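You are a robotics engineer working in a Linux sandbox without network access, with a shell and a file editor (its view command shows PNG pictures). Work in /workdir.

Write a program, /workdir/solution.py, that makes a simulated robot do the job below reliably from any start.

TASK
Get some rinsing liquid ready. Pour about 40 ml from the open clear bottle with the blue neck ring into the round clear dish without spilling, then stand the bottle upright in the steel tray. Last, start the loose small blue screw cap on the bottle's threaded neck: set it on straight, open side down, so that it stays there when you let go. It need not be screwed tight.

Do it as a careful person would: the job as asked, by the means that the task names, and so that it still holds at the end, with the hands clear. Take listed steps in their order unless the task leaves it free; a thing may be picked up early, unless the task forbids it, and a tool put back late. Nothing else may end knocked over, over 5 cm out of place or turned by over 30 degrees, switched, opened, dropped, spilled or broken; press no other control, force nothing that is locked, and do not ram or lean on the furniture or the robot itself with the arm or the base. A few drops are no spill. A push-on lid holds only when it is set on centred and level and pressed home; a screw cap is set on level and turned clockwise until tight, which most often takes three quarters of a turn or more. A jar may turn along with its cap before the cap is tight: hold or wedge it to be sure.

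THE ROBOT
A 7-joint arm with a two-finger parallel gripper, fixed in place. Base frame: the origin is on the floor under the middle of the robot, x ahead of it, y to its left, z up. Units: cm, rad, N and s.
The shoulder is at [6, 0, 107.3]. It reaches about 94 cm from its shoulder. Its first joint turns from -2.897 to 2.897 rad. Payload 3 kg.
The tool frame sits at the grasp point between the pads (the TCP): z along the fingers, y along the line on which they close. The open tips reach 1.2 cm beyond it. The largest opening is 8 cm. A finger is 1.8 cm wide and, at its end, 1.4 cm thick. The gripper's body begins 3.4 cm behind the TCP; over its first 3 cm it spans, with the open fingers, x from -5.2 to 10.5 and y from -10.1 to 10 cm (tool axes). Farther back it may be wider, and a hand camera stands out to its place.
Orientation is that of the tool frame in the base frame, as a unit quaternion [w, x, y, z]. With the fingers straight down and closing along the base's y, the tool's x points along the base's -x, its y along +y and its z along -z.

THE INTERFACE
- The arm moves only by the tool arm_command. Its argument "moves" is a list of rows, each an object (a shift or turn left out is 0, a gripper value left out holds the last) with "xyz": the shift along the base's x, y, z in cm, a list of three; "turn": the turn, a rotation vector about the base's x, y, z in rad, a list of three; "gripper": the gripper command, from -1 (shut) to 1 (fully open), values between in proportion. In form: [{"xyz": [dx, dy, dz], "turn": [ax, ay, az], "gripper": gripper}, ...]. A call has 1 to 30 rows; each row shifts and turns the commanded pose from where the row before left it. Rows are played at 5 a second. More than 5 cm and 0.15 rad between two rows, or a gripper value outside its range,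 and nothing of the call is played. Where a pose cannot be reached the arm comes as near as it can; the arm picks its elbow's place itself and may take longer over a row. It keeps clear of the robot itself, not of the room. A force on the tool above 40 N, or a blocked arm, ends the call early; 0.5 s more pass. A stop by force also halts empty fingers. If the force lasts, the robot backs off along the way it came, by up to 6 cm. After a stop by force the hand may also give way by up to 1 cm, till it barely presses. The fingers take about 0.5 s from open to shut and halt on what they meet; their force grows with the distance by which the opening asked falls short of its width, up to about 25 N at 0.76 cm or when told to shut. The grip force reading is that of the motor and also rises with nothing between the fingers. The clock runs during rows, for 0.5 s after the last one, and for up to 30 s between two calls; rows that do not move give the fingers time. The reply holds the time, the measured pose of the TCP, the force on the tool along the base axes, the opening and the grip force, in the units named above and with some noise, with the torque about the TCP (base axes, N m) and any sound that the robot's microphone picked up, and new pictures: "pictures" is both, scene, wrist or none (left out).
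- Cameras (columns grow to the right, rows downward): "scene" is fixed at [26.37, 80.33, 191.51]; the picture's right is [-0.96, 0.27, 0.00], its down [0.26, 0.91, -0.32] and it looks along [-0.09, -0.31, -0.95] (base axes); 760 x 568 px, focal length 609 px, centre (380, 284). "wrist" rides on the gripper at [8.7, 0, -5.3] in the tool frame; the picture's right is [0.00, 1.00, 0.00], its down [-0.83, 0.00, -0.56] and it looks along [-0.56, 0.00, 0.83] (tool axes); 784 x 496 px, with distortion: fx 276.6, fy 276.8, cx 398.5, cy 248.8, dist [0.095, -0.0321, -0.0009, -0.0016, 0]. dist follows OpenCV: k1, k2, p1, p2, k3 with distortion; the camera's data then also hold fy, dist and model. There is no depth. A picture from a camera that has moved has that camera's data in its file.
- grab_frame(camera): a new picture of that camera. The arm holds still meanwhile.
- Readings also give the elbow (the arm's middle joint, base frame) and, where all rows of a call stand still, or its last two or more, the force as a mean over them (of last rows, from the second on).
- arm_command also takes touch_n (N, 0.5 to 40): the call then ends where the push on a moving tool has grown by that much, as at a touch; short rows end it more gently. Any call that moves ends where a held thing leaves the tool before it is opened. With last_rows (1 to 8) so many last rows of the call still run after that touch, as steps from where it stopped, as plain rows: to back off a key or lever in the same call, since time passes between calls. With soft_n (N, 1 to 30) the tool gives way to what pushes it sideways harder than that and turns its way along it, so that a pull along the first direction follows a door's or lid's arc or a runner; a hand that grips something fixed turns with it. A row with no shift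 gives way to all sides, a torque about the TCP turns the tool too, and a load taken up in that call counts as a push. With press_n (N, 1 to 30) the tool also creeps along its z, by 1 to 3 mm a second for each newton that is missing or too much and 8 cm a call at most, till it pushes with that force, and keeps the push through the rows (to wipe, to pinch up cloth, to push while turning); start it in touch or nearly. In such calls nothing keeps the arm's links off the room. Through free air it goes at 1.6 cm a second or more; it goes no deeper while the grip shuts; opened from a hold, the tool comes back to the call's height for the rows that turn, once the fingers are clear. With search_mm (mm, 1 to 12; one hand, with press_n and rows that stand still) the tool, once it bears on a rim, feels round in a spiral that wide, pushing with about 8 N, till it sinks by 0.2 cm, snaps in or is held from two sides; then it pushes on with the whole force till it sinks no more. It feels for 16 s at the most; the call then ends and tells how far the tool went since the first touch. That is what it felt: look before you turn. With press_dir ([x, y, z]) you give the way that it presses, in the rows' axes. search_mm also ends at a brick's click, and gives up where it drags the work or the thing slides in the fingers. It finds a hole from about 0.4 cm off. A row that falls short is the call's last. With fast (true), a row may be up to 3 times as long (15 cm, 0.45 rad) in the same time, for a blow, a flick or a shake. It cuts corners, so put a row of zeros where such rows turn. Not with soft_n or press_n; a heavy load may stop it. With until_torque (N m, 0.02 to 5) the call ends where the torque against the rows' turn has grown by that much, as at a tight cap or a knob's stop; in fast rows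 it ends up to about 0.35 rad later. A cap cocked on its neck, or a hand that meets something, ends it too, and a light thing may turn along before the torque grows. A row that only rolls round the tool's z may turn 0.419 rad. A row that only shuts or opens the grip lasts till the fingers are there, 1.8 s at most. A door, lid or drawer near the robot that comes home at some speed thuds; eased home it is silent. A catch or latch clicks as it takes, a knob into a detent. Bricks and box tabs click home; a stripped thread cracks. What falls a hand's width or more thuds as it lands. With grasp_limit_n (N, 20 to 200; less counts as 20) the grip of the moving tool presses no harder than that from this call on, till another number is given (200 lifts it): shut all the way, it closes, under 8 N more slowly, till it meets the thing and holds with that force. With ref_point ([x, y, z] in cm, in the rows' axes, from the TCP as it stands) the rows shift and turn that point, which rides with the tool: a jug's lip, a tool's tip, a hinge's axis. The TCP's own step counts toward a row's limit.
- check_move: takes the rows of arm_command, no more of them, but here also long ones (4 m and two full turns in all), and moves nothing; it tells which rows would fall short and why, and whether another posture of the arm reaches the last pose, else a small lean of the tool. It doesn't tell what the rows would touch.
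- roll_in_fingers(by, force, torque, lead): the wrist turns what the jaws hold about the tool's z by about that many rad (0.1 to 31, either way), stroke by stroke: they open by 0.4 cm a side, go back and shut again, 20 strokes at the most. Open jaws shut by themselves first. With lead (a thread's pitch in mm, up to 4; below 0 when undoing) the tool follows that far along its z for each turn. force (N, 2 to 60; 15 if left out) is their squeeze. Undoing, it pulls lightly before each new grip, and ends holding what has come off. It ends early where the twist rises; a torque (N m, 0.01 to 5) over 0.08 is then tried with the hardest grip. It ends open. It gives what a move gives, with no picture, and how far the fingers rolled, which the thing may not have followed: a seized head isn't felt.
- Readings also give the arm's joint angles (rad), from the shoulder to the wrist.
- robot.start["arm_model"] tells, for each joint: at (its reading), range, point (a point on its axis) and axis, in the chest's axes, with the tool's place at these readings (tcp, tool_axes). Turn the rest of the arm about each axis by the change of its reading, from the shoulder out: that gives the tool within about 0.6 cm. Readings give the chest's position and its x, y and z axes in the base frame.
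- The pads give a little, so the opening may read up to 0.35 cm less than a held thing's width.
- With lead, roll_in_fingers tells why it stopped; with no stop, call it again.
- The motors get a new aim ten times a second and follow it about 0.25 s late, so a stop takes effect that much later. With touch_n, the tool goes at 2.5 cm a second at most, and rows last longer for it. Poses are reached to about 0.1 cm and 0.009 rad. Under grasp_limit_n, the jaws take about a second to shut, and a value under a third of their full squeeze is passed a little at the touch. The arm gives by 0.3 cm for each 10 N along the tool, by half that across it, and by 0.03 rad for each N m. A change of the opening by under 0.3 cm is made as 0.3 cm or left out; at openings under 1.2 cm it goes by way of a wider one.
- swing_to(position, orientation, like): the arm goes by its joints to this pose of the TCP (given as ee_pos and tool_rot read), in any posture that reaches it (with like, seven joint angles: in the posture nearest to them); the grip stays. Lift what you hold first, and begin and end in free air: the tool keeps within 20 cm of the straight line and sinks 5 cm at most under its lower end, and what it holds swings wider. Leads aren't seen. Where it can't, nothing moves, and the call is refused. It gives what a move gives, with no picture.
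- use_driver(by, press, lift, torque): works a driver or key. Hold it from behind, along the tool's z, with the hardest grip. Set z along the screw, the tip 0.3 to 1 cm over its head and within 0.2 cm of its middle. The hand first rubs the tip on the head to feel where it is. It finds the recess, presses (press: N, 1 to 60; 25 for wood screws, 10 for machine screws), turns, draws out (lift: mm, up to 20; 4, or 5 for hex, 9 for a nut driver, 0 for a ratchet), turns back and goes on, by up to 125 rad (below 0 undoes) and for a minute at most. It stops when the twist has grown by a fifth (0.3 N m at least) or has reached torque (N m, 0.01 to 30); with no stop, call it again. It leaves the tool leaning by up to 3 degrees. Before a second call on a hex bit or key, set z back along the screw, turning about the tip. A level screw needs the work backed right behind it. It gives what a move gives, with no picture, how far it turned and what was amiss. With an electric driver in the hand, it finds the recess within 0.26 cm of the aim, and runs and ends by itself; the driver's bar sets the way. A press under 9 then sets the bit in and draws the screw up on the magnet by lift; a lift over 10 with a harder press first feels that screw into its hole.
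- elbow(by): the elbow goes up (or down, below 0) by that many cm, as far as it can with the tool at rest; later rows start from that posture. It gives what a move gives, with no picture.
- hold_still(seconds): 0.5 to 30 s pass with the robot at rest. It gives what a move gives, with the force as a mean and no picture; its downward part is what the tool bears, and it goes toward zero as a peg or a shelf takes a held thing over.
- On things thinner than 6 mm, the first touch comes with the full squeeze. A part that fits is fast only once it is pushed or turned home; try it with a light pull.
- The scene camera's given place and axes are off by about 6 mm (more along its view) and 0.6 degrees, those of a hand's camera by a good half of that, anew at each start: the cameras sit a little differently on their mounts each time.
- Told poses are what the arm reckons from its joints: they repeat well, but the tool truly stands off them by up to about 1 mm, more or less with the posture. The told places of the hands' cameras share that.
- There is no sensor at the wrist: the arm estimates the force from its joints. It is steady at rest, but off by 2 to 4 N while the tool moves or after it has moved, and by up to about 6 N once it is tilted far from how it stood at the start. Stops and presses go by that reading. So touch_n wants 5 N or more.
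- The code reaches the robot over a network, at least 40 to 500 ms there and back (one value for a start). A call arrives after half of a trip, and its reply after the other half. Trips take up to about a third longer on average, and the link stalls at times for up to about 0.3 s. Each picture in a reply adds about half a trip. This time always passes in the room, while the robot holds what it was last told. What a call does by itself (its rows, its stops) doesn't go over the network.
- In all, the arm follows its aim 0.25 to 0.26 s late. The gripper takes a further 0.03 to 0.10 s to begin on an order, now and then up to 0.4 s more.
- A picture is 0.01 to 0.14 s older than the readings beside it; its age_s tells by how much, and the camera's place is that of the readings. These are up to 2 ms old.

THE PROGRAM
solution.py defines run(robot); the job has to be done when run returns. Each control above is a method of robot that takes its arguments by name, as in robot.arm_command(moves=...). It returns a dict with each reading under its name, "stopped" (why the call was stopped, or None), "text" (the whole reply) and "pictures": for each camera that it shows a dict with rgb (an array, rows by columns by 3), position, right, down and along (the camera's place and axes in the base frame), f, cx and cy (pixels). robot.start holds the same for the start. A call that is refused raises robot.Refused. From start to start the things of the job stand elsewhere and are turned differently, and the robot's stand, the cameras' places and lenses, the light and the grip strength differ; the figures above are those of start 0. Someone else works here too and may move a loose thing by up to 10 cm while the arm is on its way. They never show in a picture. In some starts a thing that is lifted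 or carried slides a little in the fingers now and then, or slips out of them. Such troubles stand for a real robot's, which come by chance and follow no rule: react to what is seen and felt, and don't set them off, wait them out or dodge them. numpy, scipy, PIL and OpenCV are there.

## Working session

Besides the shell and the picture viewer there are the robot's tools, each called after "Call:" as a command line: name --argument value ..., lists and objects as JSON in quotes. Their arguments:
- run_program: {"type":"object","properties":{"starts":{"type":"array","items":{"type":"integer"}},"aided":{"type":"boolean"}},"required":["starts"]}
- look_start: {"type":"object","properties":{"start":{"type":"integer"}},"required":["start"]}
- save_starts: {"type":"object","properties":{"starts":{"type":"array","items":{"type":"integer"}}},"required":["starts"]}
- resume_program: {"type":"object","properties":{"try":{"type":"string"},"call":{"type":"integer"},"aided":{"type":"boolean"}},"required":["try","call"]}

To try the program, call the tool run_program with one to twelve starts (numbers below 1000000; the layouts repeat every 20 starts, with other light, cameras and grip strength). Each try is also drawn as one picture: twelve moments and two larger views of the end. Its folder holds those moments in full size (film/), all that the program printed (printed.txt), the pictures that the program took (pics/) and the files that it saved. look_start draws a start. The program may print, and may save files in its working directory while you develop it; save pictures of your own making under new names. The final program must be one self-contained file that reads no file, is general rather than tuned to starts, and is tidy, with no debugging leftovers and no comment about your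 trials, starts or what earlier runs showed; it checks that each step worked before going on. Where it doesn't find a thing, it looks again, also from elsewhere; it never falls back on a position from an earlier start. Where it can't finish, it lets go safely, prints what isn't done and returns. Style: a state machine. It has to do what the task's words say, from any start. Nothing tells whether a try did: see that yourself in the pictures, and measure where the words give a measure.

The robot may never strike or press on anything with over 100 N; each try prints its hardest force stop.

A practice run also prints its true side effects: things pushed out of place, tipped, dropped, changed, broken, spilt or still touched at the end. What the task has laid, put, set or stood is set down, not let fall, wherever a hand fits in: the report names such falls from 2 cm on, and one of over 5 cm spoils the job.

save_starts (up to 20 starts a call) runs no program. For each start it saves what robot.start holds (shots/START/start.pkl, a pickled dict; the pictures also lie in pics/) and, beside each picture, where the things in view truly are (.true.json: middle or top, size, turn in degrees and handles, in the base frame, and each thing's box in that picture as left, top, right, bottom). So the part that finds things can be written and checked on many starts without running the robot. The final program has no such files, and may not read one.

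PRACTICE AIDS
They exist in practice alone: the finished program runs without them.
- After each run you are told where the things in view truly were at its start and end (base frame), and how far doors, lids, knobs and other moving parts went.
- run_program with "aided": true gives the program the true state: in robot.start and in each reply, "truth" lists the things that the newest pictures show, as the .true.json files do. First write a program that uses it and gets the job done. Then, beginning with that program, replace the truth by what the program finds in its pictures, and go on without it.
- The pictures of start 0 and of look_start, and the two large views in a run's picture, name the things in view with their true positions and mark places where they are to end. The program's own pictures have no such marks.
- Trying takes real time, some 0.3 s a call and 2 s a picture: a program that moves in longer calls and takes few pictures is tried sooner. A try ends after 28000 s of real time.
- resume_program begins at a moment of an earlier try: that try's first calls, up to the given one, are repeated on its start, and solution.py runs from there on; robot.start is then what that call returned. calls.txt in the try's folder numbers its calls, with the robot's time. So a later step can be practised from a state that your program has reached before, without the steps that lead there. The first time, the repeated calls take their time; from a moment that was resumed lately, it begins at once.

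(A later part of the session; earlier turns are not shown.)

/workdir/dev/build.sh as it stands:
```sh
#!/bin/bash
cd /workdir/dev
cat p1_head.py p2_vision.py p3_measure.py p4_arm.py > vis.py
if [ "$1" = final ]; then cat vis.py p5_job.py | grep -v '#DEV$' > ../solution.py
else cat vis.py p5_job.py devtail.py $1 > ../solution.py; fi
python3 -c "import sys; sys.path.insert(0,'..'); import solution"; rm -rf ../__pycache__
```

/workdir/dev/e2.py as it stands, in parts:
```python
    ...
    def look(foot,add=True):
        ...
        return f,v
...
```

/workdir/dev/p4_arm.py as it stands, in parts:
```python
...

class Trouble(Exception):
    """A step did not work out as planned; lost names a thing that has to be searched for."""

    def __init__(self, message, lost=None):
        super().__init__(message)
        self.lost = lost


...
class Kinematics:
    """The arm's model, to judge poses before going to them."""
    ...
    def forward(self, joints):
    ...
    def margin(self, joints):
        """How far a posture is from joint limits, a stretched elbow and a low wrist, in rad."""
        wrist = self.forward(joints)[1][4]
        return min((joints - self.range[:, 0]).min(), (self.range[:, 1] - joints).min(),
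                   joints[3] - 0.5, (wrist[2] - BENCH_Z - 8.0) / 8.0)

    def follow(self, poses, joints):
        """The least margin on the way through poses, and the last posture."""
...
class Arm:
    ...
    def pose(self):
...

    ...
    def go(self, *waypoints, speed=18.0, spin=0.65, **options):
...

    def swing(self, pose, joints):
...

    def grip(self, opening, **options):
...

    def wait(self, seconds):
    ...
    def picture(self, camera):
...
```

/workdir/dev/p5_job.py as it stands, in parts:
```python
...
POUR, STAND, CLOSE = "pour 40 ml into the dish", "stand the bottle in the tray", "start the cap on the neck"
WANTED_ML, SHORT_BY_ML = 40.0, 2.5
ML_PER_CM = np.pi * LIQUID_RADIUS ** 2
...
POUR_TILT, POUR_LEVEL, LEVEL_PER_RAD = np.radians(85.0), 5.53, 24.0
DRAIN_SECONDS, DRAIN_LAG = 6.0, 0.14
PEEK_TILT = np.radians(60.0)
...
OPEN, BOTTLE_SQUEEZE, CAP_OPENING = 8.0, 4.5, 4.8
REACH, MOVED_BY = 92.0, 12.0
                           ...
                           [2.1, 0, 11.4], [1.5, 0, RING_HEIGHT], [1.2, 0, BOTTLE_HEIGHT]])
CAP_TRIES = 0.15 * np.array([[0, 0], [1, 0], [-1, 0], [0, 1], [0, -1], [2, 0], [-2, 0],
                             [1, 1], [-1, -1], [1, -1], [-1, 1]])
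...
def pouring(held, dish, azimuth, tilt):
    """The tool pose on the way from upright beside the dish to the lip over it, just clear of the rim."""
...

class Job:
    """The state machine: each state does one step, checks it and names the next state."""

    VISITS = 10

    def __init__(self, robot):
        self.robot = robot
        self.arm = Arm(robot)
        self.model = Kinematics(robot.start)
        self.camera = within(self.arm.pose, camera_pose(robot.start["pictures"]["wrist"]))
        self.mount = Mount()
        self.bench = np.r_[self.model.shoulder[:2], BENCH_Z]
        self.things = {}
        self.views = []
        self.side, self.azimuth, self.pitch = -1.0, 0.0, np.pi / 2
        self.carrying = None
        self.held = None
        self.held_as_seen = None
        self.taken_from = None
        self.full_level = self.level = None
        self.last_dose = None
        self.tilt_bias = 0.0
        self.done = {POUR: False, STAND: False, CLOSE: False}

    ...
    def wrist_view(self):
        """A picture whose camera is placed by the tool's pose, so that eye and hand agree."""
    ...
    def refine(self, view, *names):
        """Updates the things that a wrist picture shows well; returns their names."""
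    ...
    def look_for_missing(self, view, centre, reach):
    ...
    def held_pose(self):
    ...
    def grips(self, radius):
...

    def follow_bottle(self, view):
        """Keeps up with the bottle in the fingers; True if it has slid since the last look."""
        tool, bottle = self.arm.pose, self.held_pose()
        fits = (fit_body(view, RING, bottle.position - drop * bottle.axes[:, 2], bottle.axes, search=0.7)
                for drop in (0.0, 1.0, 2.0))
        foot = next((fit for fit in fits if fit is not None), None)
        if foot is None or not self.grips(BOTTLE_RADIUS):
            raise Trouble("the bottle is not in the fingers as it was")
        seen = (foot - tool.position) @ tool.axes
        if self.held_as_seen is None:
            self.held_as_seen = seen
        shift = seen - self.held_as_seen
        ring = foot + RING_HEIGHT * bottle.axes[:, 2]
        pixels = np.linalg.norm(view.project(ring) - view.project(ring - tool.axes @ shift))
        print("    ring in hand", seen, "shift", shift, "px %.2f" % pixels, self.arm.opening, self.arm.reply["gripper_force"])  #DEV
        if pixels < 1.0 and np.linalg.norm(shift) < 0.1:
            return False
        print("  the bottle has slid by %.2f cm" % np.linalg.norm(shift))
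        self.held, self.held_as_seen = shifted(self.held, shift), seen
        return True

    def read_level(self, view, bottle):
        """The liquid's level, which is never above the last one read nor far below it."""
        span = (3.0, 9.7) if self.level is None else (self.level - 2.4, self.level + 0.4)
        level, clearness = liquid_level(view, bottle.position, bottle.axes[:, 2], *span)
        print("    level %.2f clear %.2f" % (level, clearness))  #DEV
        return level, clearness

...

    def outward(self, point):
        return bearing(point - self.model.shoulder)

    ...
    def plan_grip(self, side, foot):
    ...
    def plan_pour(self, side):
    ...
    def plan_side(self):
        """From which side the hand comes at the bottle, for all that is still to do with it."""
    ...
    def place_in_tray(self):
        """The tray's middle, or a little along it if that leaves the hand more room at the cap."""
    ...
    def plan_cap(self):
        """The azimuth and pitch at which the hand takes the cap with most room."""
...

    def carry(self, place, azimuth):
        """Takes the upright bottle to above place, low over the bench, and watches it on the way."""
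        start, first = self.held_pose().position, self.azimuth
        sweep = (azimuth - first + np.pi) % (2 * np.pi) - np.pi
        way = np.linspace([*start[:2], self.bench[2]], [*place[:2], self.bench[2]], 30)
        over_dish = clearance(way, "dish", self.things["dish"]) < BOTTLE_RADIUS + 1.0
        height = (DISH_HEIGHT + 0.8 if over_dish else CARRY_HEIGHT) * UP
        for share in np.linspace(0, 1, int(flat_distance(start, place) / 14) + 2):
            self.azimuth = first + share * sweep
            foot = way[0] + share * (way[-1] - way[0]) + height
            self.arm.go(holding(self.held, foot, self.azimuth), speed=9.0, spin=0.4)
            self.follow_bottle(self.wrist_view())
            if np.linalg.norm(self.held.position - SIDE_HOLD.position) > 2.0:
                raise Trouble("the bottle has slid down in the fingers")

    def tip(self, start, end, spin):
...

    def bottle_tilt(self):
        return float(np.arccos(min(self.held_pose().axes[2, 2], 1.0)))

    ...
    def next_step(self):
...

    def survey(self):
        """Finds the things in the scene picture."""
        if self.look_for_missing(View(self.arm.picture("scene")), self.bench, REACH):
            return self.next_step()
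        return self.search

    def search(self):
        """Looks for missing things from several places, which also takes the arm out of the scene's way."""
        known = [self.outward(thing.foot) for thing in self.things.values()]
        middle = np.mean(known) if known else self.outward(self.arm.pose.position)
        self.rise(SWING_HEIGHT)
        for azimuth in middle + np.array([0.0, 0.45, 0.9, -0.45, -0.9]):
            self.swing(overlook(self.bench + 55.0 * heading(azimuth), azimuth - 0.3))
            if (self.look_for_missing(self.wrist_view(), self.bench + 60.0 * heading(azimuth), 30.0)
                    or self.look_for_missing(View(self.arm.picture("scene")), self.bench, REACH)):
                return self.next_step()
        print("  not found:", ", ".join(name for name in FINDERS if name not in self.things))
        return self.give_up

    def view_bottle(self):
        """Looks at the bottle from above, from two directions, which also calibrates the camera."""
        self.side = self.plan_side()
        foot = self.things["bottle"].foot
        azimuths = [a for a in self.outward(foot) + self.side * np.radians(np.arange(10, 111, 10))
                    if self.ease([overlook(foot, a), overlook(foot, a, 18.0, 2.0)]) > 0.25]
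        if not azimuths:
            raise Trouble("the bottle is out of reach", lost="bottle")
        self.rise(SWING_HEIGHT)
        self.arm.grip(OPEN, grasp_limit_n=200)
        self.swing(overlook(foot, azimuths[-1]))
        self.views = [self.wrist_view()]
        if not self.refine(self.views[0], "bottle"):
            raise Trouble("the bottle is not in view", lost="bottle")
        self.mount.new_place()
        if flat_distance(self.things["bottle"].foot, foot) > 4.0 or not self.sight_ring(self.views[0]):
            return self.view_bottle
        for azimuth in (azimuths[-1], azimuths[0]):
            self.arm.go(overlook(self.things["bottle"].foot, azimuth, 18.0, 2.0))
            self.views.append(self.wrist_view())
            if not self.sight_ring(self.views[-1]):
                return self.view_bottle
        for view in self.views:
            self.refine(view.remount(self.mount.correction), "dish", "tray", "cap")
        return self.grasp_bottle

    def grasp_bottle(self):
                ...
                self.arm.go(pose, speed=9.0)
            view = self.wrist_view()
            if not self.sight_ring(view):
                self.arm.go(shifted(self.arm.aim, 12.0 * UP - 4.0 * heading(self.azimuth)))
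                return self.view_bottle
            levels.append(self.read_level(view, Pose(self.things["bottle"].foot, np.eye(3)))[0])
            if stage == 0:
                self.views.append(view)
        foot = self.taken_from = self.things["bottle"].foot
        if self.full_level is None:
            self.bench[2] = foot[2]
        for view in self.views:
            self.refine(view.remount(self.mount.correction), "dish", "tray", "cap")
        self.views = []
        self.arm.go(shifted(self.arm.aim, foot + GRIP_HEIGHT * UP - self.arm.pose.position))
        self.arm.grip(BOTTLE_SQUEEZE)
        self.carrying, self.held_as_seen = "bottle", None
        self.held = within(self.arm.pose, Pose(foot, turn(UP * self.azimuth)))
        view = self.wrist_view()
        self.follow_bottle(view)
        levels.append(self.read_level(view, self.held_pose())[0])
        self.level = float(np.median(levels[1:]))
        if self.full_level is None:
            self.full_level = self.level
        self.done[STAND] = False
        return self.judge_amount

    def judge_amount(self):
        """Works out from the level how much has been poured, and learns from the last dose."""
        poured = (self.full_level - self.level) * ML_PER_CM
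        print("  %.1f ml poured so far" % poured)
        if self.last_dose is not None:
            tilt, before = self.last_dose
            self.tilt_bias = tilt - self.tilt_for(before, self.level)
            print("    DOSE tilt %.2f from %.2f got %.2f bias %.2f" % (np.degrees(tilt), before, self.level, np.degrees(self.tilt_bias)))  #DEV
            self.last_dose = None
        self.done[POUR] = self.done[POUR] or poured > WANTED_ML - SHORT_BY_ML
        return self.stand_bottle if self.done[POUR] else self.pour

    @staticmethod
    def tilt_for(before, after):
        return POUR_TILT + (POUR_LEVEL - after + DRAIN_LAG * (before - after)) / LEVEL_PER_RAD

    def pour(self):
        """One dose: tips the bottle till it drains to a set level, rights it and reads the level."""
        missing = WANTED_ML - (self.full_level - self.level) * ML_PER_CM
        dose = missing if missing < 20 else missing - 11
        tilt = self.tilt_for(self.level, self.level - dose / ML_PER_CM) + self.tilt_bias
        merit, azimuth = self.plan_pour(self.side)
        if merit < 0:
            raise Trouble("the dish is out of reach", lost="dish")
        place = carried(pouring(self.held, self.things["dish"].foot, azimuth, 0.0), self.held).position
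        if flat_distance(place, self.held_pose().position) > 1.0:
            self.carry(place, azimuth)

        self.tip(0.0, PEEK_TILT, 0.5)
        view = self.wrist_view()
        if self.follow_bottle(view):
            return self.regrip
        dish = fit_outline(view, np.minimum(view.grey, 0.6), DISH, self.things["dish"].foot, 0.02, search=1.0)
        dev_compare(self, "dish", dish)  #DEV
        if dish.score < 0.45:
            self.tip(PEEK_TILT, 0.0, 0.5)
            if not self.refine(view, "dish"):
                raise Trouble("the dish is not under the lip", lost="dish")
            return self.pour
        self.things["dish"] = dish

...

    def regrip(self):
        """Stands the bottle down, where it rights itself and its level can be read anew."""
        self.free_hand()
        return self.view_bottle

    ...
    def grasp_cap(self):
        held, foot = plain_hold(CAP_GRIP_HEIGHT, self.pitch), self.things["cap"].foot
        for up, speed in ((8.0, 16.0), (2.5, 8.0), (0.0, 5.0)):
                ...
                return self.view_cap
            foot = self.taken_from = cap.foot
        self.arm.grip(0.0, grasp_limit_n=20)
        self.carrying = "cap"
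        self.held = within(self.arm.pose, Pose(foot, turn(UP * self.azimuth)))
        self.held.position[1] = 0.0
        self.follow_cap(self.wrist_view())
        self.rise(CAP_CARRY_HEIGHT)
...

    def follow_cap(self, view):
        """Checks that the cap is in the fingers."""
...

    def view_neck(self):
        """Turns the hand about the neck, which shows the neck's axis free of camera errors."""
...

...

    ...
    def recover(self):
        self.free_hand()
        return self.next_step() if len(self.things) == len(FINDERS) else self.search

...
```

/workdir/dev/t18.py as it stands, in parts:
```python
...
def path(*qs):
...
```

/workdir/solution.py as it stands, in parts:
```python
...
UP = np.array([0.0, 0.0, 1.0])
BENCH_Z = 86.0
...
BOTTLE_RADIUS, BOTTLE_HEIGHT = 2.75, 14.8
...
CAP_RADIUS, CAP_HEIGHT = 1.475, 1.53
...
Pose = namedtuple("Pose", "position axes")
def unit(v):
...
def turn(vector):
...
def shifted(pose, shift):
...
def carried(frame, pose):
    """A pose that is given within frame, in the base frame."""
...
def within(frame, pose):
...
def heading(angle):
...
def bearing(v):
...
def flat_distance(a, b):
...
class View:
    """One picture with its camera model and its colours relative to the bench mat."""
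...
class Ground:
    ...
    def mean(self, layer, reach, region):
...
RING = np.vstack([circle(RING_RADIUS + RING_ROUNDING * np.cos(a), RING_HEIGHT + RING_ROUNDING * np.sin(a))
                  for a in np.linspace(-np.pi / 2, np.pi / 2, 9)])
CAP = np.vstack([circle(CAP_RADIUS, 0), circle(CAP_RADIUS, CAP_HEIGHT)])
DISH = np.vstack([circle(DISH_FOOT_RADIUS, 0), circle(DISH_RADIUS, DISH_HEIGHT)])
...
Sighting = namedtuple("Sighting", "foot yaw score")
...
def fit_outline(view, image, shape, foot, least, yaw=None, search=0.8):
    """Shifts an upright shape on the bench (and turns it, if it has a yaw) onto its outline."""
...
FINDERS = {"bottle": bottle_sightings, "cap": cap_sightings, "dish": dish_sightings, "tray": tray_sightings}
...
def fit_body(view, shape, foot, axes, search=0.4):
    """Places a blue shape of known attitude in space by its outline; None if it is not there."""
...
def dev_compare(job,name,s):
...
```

```bash
cd /workdir/dev && python3 - <<'EOF'
import re
def sub(path, old, new, count=1):
    s=open(path).read()
    assert s.count(old)>=1, (path, old)
    open(path,'w').write(s.replace(old,new,count))

sub('p4_arm.py','''class Trouble(Exception):''','''# The robot's own camera mast, and postures that lead from behind it over the shoulder to the front.
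MAST = np.array([-16.3, 17.5, 0.0])
OVER_THE_TOP = np.array([[1.5, -0.9, 0.5, 0.6, 0.0, 2.6, 0.5],
                         [1.0, -0.6, -0.6, 0.9, 0.0, 2.2, 0.0],
                         [0.8, -0.2, 0.0, 1.8, 0.0, 1.5, 0.0]])


class Trouble(Exception):''')
sub('p4_arm.py','''        """How far a posture is from joint limits, a stretched elbow and a low wrist, in rad."""
        wrist = self.forward(joints)[1][4]
        return min((joints - self.range[:, 0]).min(), (self.range[:, 1] - joints).min(),
                   joints[3] - 0.5, (wrist[2] - BENCH_Z - 8.0) / 8.0)
''','''        """How far a posture is from joint limits, a stretched elbow, the bench and the mast, in rad."""
        elbow, wrist = self.forward(joints)[1][3:5]
        beside_mast = min(flat_distance(point, MAST) for point in np.linspace(elbow, wrist, 5))
        return min((joints - self.range[:, 0]).min(), (self.range[:, 1] - joints).min(),
                   joints[3] - 0.5, (wrist[2] - BENCH_Z - 8.0) / 8.0, (beside_mast - 9.0) / 12.0)

    def behind_mast(self, joints):
        elbow, wrist = self.forward(joints)[1][3:5]
        return wrist[1] > MAST[1] and np.interp(MAST[1], [elbow[1], wrist[1]], [elbow[0], wrist[0]]) < MAST[0] + 8.0
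''')

sub('p5_job.py','''    def survey(self):
        """Finds the things in the scene picture."""
''','''    def survey(self):
        """Finds the things in the scene picture."""
        if self.model.behind_mast(self.arm.joints):
            return self.leave_mast
''')
sub('p5_job.py','''    def search(self):
''','''    def leave_mast(self):
        """Frees a forearm that lies behind the robot's mast: backs round it, then comes over the top."""
        start = self.arm.pose
        for angle in np.radians([100, 125, 150, 175, 200, 215]):
            if angle > bearing(start.position - MAST) % (2 * np.pi):
                point = MAST + 27.0 * heading(angle) + (BENCH_Z + 34.0) * UP
                self.arm.go(Pose(point, turn(UP * (self.outward(point) - self.outward(start.position))) @ start.axes))
        for joints in OVER_THE_TOP:
            self.arm.swing(self.model.forward(joints)[0], joints)
        return self.survey

    def search(self):
''')
sub('p5_job.py','''        return self.next_step() if len(self.things) == len(FINDERS) else self.search''','''        return self.next_step() if len(self.things) == len(FINDERS) else self.survey''')

s=open('p5_job.py').read()
a=s.index('    def follow_bottle(self, view):'); b=s.index('    def read_level(')
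s=s[:a]+'''    def follow(self, view):
        """Keeps up with the thing in the fingers; True if it has slid since the last look."""
        shape, radius, search, least = HOLDS[self.carrying]
        thing = self.held_pose()
        fits = (fit_body(view, shape, thing.position - step * 1.5 * search * thing.axes[:, 2], thing.axes, search)
                for step in range(3))
        foot = next((fit for fit in fits if fit is not None), None)
        if foot is None or not self.grips(radius):
            raise Trouble("the %s is not in the fingers as it was" % self.carrying)
        seen = (foot + thing.axes @ shape.mean(0) - view.position) @ view.axes
        if self.held_as_seen is None:
            self.held_as_seen = seen
        shift = seen - self.held_as_seen
        across = np.linalg.norm(np.cross(shift, unit(seen)))
        print("    %s in hand" % self.carrying, (foot - self.arm.pose.position) @ self.arm.pose.axes, "held", self.held.position, "across %.3f all %.3f" % (across, np.linalg.norm(shift)), self.arm.opening, self.arm.reply["gripper_force"], self.arm.reply["time_s"])  #DEV
        if across < least and np.linalg.norm(shift) < 3.5 * least:
            return False
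        print("  the %s has slid by %.2f cm" % (self.carrying, np.linalg.norm(shift)))
        self.held = shifted(self.held, view.axes @ shift @ self.arm.pose.axes)
        self.held_as_seen, self.slid = seen, True
        return True

'''+s[b:]
a=s.index('    def follow_cap(self, view):'); b=s.index('    def view_neck(')
s=s[:a]+s[b:]
s=s.replace('self.follow_bottle(','self.follow(').replace('self.follow_cap(','self.follow(')
s=s.replace('''CAP_TRIES =''','''# For each thing in the fingers: the outline to watch, its radius at the pads, how far to look for it
# and the least shift that counts as a slide.
HOLDS = {"bottle": (RING, BOTTLE_RADIUS, 0.7, 0.035), "cap": (CAP, CAP_RADIUS, 0.4, 0.06)}
CAP_TRIES =''')
s=s.replace('''        self.held_as_seen = None
        self.taken_from = None
''','''        self.held_as_seen = None
        self.slid = False
        self.taken_from = None
''')
s=s.replace('''        self.arm.grip(BOTTLE_SQUEEZE)
        self.carrying, self.held_as_seen = "bottle", None
        self.held = within(self.arm.pose, Pose(foot, turn(UP * self.azimuth)))
''','''        self.arm.grip(BOTTLE_SQUEEZE)
        self.take("bottle", foot)
''')
s=s.replace('''        foot = self.taken_from = self.things["bottle"].foot
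''','''        foot = self.things["bottle"].foot
''')
s=s.replace('''            foot = self.taken_from = cap.foot
        self.arm.grip(0.0, grasp_limit_n=20)
        self.carrying = "cap"
        self.held = within(self.arm.pose, Pose(foot, turn(UP * self.azimuth)))
''','''            foot = cap.foot
        self.arm.grip(0.0, grasp_limit_n=20)
        self.take("cap", foot)
''')
s=s.replace('''    def carry(self, place, azimuth):''','''    def take(self, name, foot):
        """Notes that the fingers have shut on a thing that stands at foot."""
        self.carrying, self.taken_from = name, foot
        self.held = within(self.arm.pose, Pose(foot, turn(UP * self.azimuth)))
        self.held_as_seen, self.slid = None, False

    def carry(self, place, azimuth):''')

a=s.index('    def judge_amount(self):'); b=s.index('    def regrip(self):')
s=s[:a]+'''    def judge_amount(self):
        """Works out from the level how much has been poured."""
        print("  %.1f ml poured so far" % self.poured())
        self.done[POUR] = self.done[POUR] or self.poured() > WANTED_ML - SHORT_BY_ML
        return self.stand_bottle if self.done[POUR] else self.pour

    def pour(self):
        """One dose: tips the bottle till it drains to a set level, rights it and reads the level."""
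        merit, azimuth = self.plan_pour(self.side)
        if merit < 0:
            raise Trouble("the dish is out of reach", lost="dish")
        place = carried(pouring(self.held, self.things["dish"].foot, azimuth, 0.0), self.held).position
        if flat_distance(place, self.held_pose().position) > 1.0:
            self.carry(place, azimuth)
        if self.next_dose() < SHORT_BY_ML:
            return self.regrip

        self.tip(0.0, PEEK_TILT, 0.5)
        view = self.wrist_view()
        self.follow(view)
        if self.next_dose() < SHORT_BY_ML:
            return self.regrip
        dish = fit_outline(view, np.minimum(view.grey, 0.6), DISH, self.things["dish"].foot, 0.02, search=1.0)
        dev_compare(self, "dish", dish)  #DEV
        if dish.score < 0.45:
            self.tip(PEEK_TILT, 0.0, 0.5)
            if not self.refine(view, "dish"):
                raise Trouble("the dish is not under the lip", lost="dish")
            return self.pour
        self.things["dish"] = dish

        tilt = self.drain(tilt_for(self.level, self.level - self.next_dose() / ML_PER_CM) + self.tilt_bias)
        self.arm.wait(1.0)
        view = self.wrist_view()
        self.follow(view)
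        level, clearness = self.read_level(view, self.held_pose())
        if self.slid or clearness < 0.4:
            return self.regrip
        self.tilt_bias = tilt - tilt_for(self.level, level)
        print("    DOSE tilt %.2f from %.2f got %.2f bias %.2f" % (np.degrees(tilt), self.level, level, np.degrees(self.tilt_bias)))  #DEV
        self.level = level
        return self.judge_amount

'''+s[b:]
s=s.replace('''        self.last_dose = None
''','')
s=s.replace('''    def bottle_tilt(self):''','''    def drain(self, tilt):
        """Holds the bottle at tilt for a set time, or till it slides; rights it and returns the tilt held."""
        self.tip(PEEK_TILT, tilt - 0.02, 0.35)
        self.tip(tilt - 0.02, 2 * tilt - 0.02 - self.bottle_tilt(), 0.35)
        end = self.arm.reply["time_s"] + DRAIN_SECONDS
        while not self.follow(self.wrist_view()) and self.arm.reply["time_s"] < end - 0.6:
            self.arm.wait(0.6)
        held_at = self.bottle_tilt()
        self.tip(tilt, 0.0, 0.5)
        return held_at

    def bottle_tilt(self):''')
s=s.replace('''    def outward(self, point):''','''    def poured(self):
        return (self.full_level - self.level) * ML_PER_CM

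    def next_dose(self):
        """The ml to aim at: short of the rest while that is much, more so if a slide has made the tilt unsure."""
        missing = WANTED_ML - self.poured()
        return missing - (20.0 if self.slid else 11.0 if missing > 20.0 else 0.0)

    def outward(self, point):''')
s=s.replace('''class Job:''','''def tilt_for(before, after):
    """The tilt at which one dose takes the level from before to after."""
    return POUR_TILT + (POUR_LEVEL - after + DRAIN_LAG * (before - after)) / LEVEL_PER_RAD


class Job:''')
s=s.replace('VISITS = 10','VISITS = 16')
open('p5_job.py','w').write(s)
EOF
./build.sh && cat > t19.py <<'EOF'
import pickle,sys,numpy as np,io,contextlib,time
sys.path.insert(0,'..')
from solution import *
np.set_printoptions(precision=2,suppress=True,linewidth=170)
class R:
    class Refused(Exception): pass
    def __init__(s,st): s.start=st
    def grab_frame(s,camera): return {'pictures':s.start['pictures']}
for k in range(20):
    st=pickle.load(open(f'../shots/{k}/start.pkl','rb'))
    j=Job(R(st))
    with contextlib.redirect_stdout(io.StringIO()):
        j.look_for_missing(View(st['pictures']['scene']),j.bench,REACH)
        if len(j.things)<4: print(k,'missing',file=sys.stderr); continue
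        side=j.plan_side()
        b=j.things['bottle'].foot; t=j.place_in_tray(); d=j.things['dish'].foot
        P=[j.plan_grip(side,b),j.plan_pour(side),j.plan_grip(side,t)]
        j.things['bottle']=Sighting(t,None,1)
        az,pitch=j.plan_cap()
    print(k,j.model.behind_mast(j.arm.joints),side,b[:2],d[:2],t[:2],j.things['cap'].foot[:2],[(round(float(m),2),int(np.degrees(a-j.outward(p)))) for (m,a),p in zip(P,(b,d,t))],int(np.degrees(az-j.outward(j.things['cap'].foot))),int(np.degrees(pitch)))
print([k for k in range(60) if (lambda st:Kinematics(st).behind_mast(np.array(st['joint angles'])))(pickle.load(open(f'../shots/{k}/start.pkl','rb')))])
EOF
python3 t19.py
```

```text
0 True -1.0 [27.78 78.73] [45.61 67.98] [-0.12 66.49] [13.38 65.86] [(0.5, -57), (0.5, -57), (0.41, -29)] -75 90
1 False -1.0 [43.54 50.86] [55.11 60.86] [13.72 65.41] [11.76 54.82] [(0.5, -57), (0.5, -57), (0.44, -57)] -150 90
2 False -1.0 [22.05 57.72] [35.74 57.51] [15.19 69.97] [ 7.57 60.1 ] [(0.5, -57), (0.5, -57), (0.44, -57)] -75 90
3 False -1.0 [65.41 19.15] [74.47  8.75] [32.17 43.41] [47.25 30.8 ] [(0.5, -57), (0.5, -57), (0.44, -57)] -75 90
4 True -1.0 [16.75 71.63] [38.05 70.33] [ 1.08 69.79] [ 7.79 61.31] [(0.32, -29), (0.5, -57), (0.42, -29)] 0 90
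5 False -1.0 [24.21 74.74] [52.48 68.09] [ 1.31 66.12] [11.82 61.05] [(0.5, -57), (0.5, -50), (0.42, -29)] -75 90
6 False -1.0 [57.17 26.15] [82.85 13.71] [38.83 52.57] [46.55 37.49] [(0.5, -57), (0.5, -57), (0.44, -57)] -75 90
7 False -1.0 [26.15 53.64] [31.69 70.15] [11.64 70.83] [13.13 59.87] [(0.5, -57), (0.5, -57), (0.44, -57)] -135 90
8 False -1.0 [28.26 56.97] [51.81 50.67] [ 9.35 59.59] [17.34 54.84] [(0.5, -57), (0.5, -57), (0.43, -36)] -75 90
9 False -1.0 [78.9 16.4] [64.78 25.78] [40.92 54.46] [47.56 37.97] [(0.38, -78), (0.5, -57), (0.44, -57)] -75 90
10 False -1.0 [29.54 48.29] [54.58 61.56] [ 4.06 61.24] [17.12 54.89] [(0.5, -57), (0.5, -57), (0.43, -29)] -75 90
11 False 1.0 [41.9  58.54] [25.29 60.68] [ 0.44 68.67] [11.93 64.63] [(0.5, 57), (0.48, 78), (0.47, 92)] -59 90
12 False -1.0 [26.4 71.7] [60.63 64.88] [ 0.96 68.33] [11.57 60.62] [(0.5, -57), (0.44, -29), (0.43, -29)] -75 90
13 False -1.0 [21.14 59.75] [50.65 61.52] [ 7.99 66.63] [ 5.55 54.88] [(0.5, -57), (0.5, -57), (0.43, -36)] -45 90
14 False -1.0 [58.43 15.79] [73.59 -0.63] [38.42 46.95] [48.34 29.34] [(0.5, -57), (0.5, -57), (0.44, -57)] -75 90
15 False -1.0 [17.19 60.36] [53.86 63.49] [ 4.41 71.33] [ 6.26 59.4 ] [(0.5, -57), (0.5, -57), (0.43, -36)] -29 90
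16 False -1.0 [26.75 65.01] [53.9  71.16] [ 0.26 51.6 ] [12.48 55.67] [(0.5, -57), (0.38, -22), (0.09, -22)] -75 90
17 False -1.0 [22.44 72.89] [51.34 56.14] [ 3.06 62.59] [12.44 60.11] [(0.5, -57), (0.5, -57), (0.42, -29)] -105 90
18 False -1.0 [28.48 50.59] [47.85 67.21] [ 4.06 63.  ] [11.68 55.12] [(0.5, -57), (0.5, -57), (0.42, -29)] -90 90
19 False -1.0 [55.12 16.03] [75.22  2.06] [29.15 45.87] [43.8  34.65] [(0.5, -57), (0.5, -57), (0.44, -57)] -75 90
[0, 4, 35]
```

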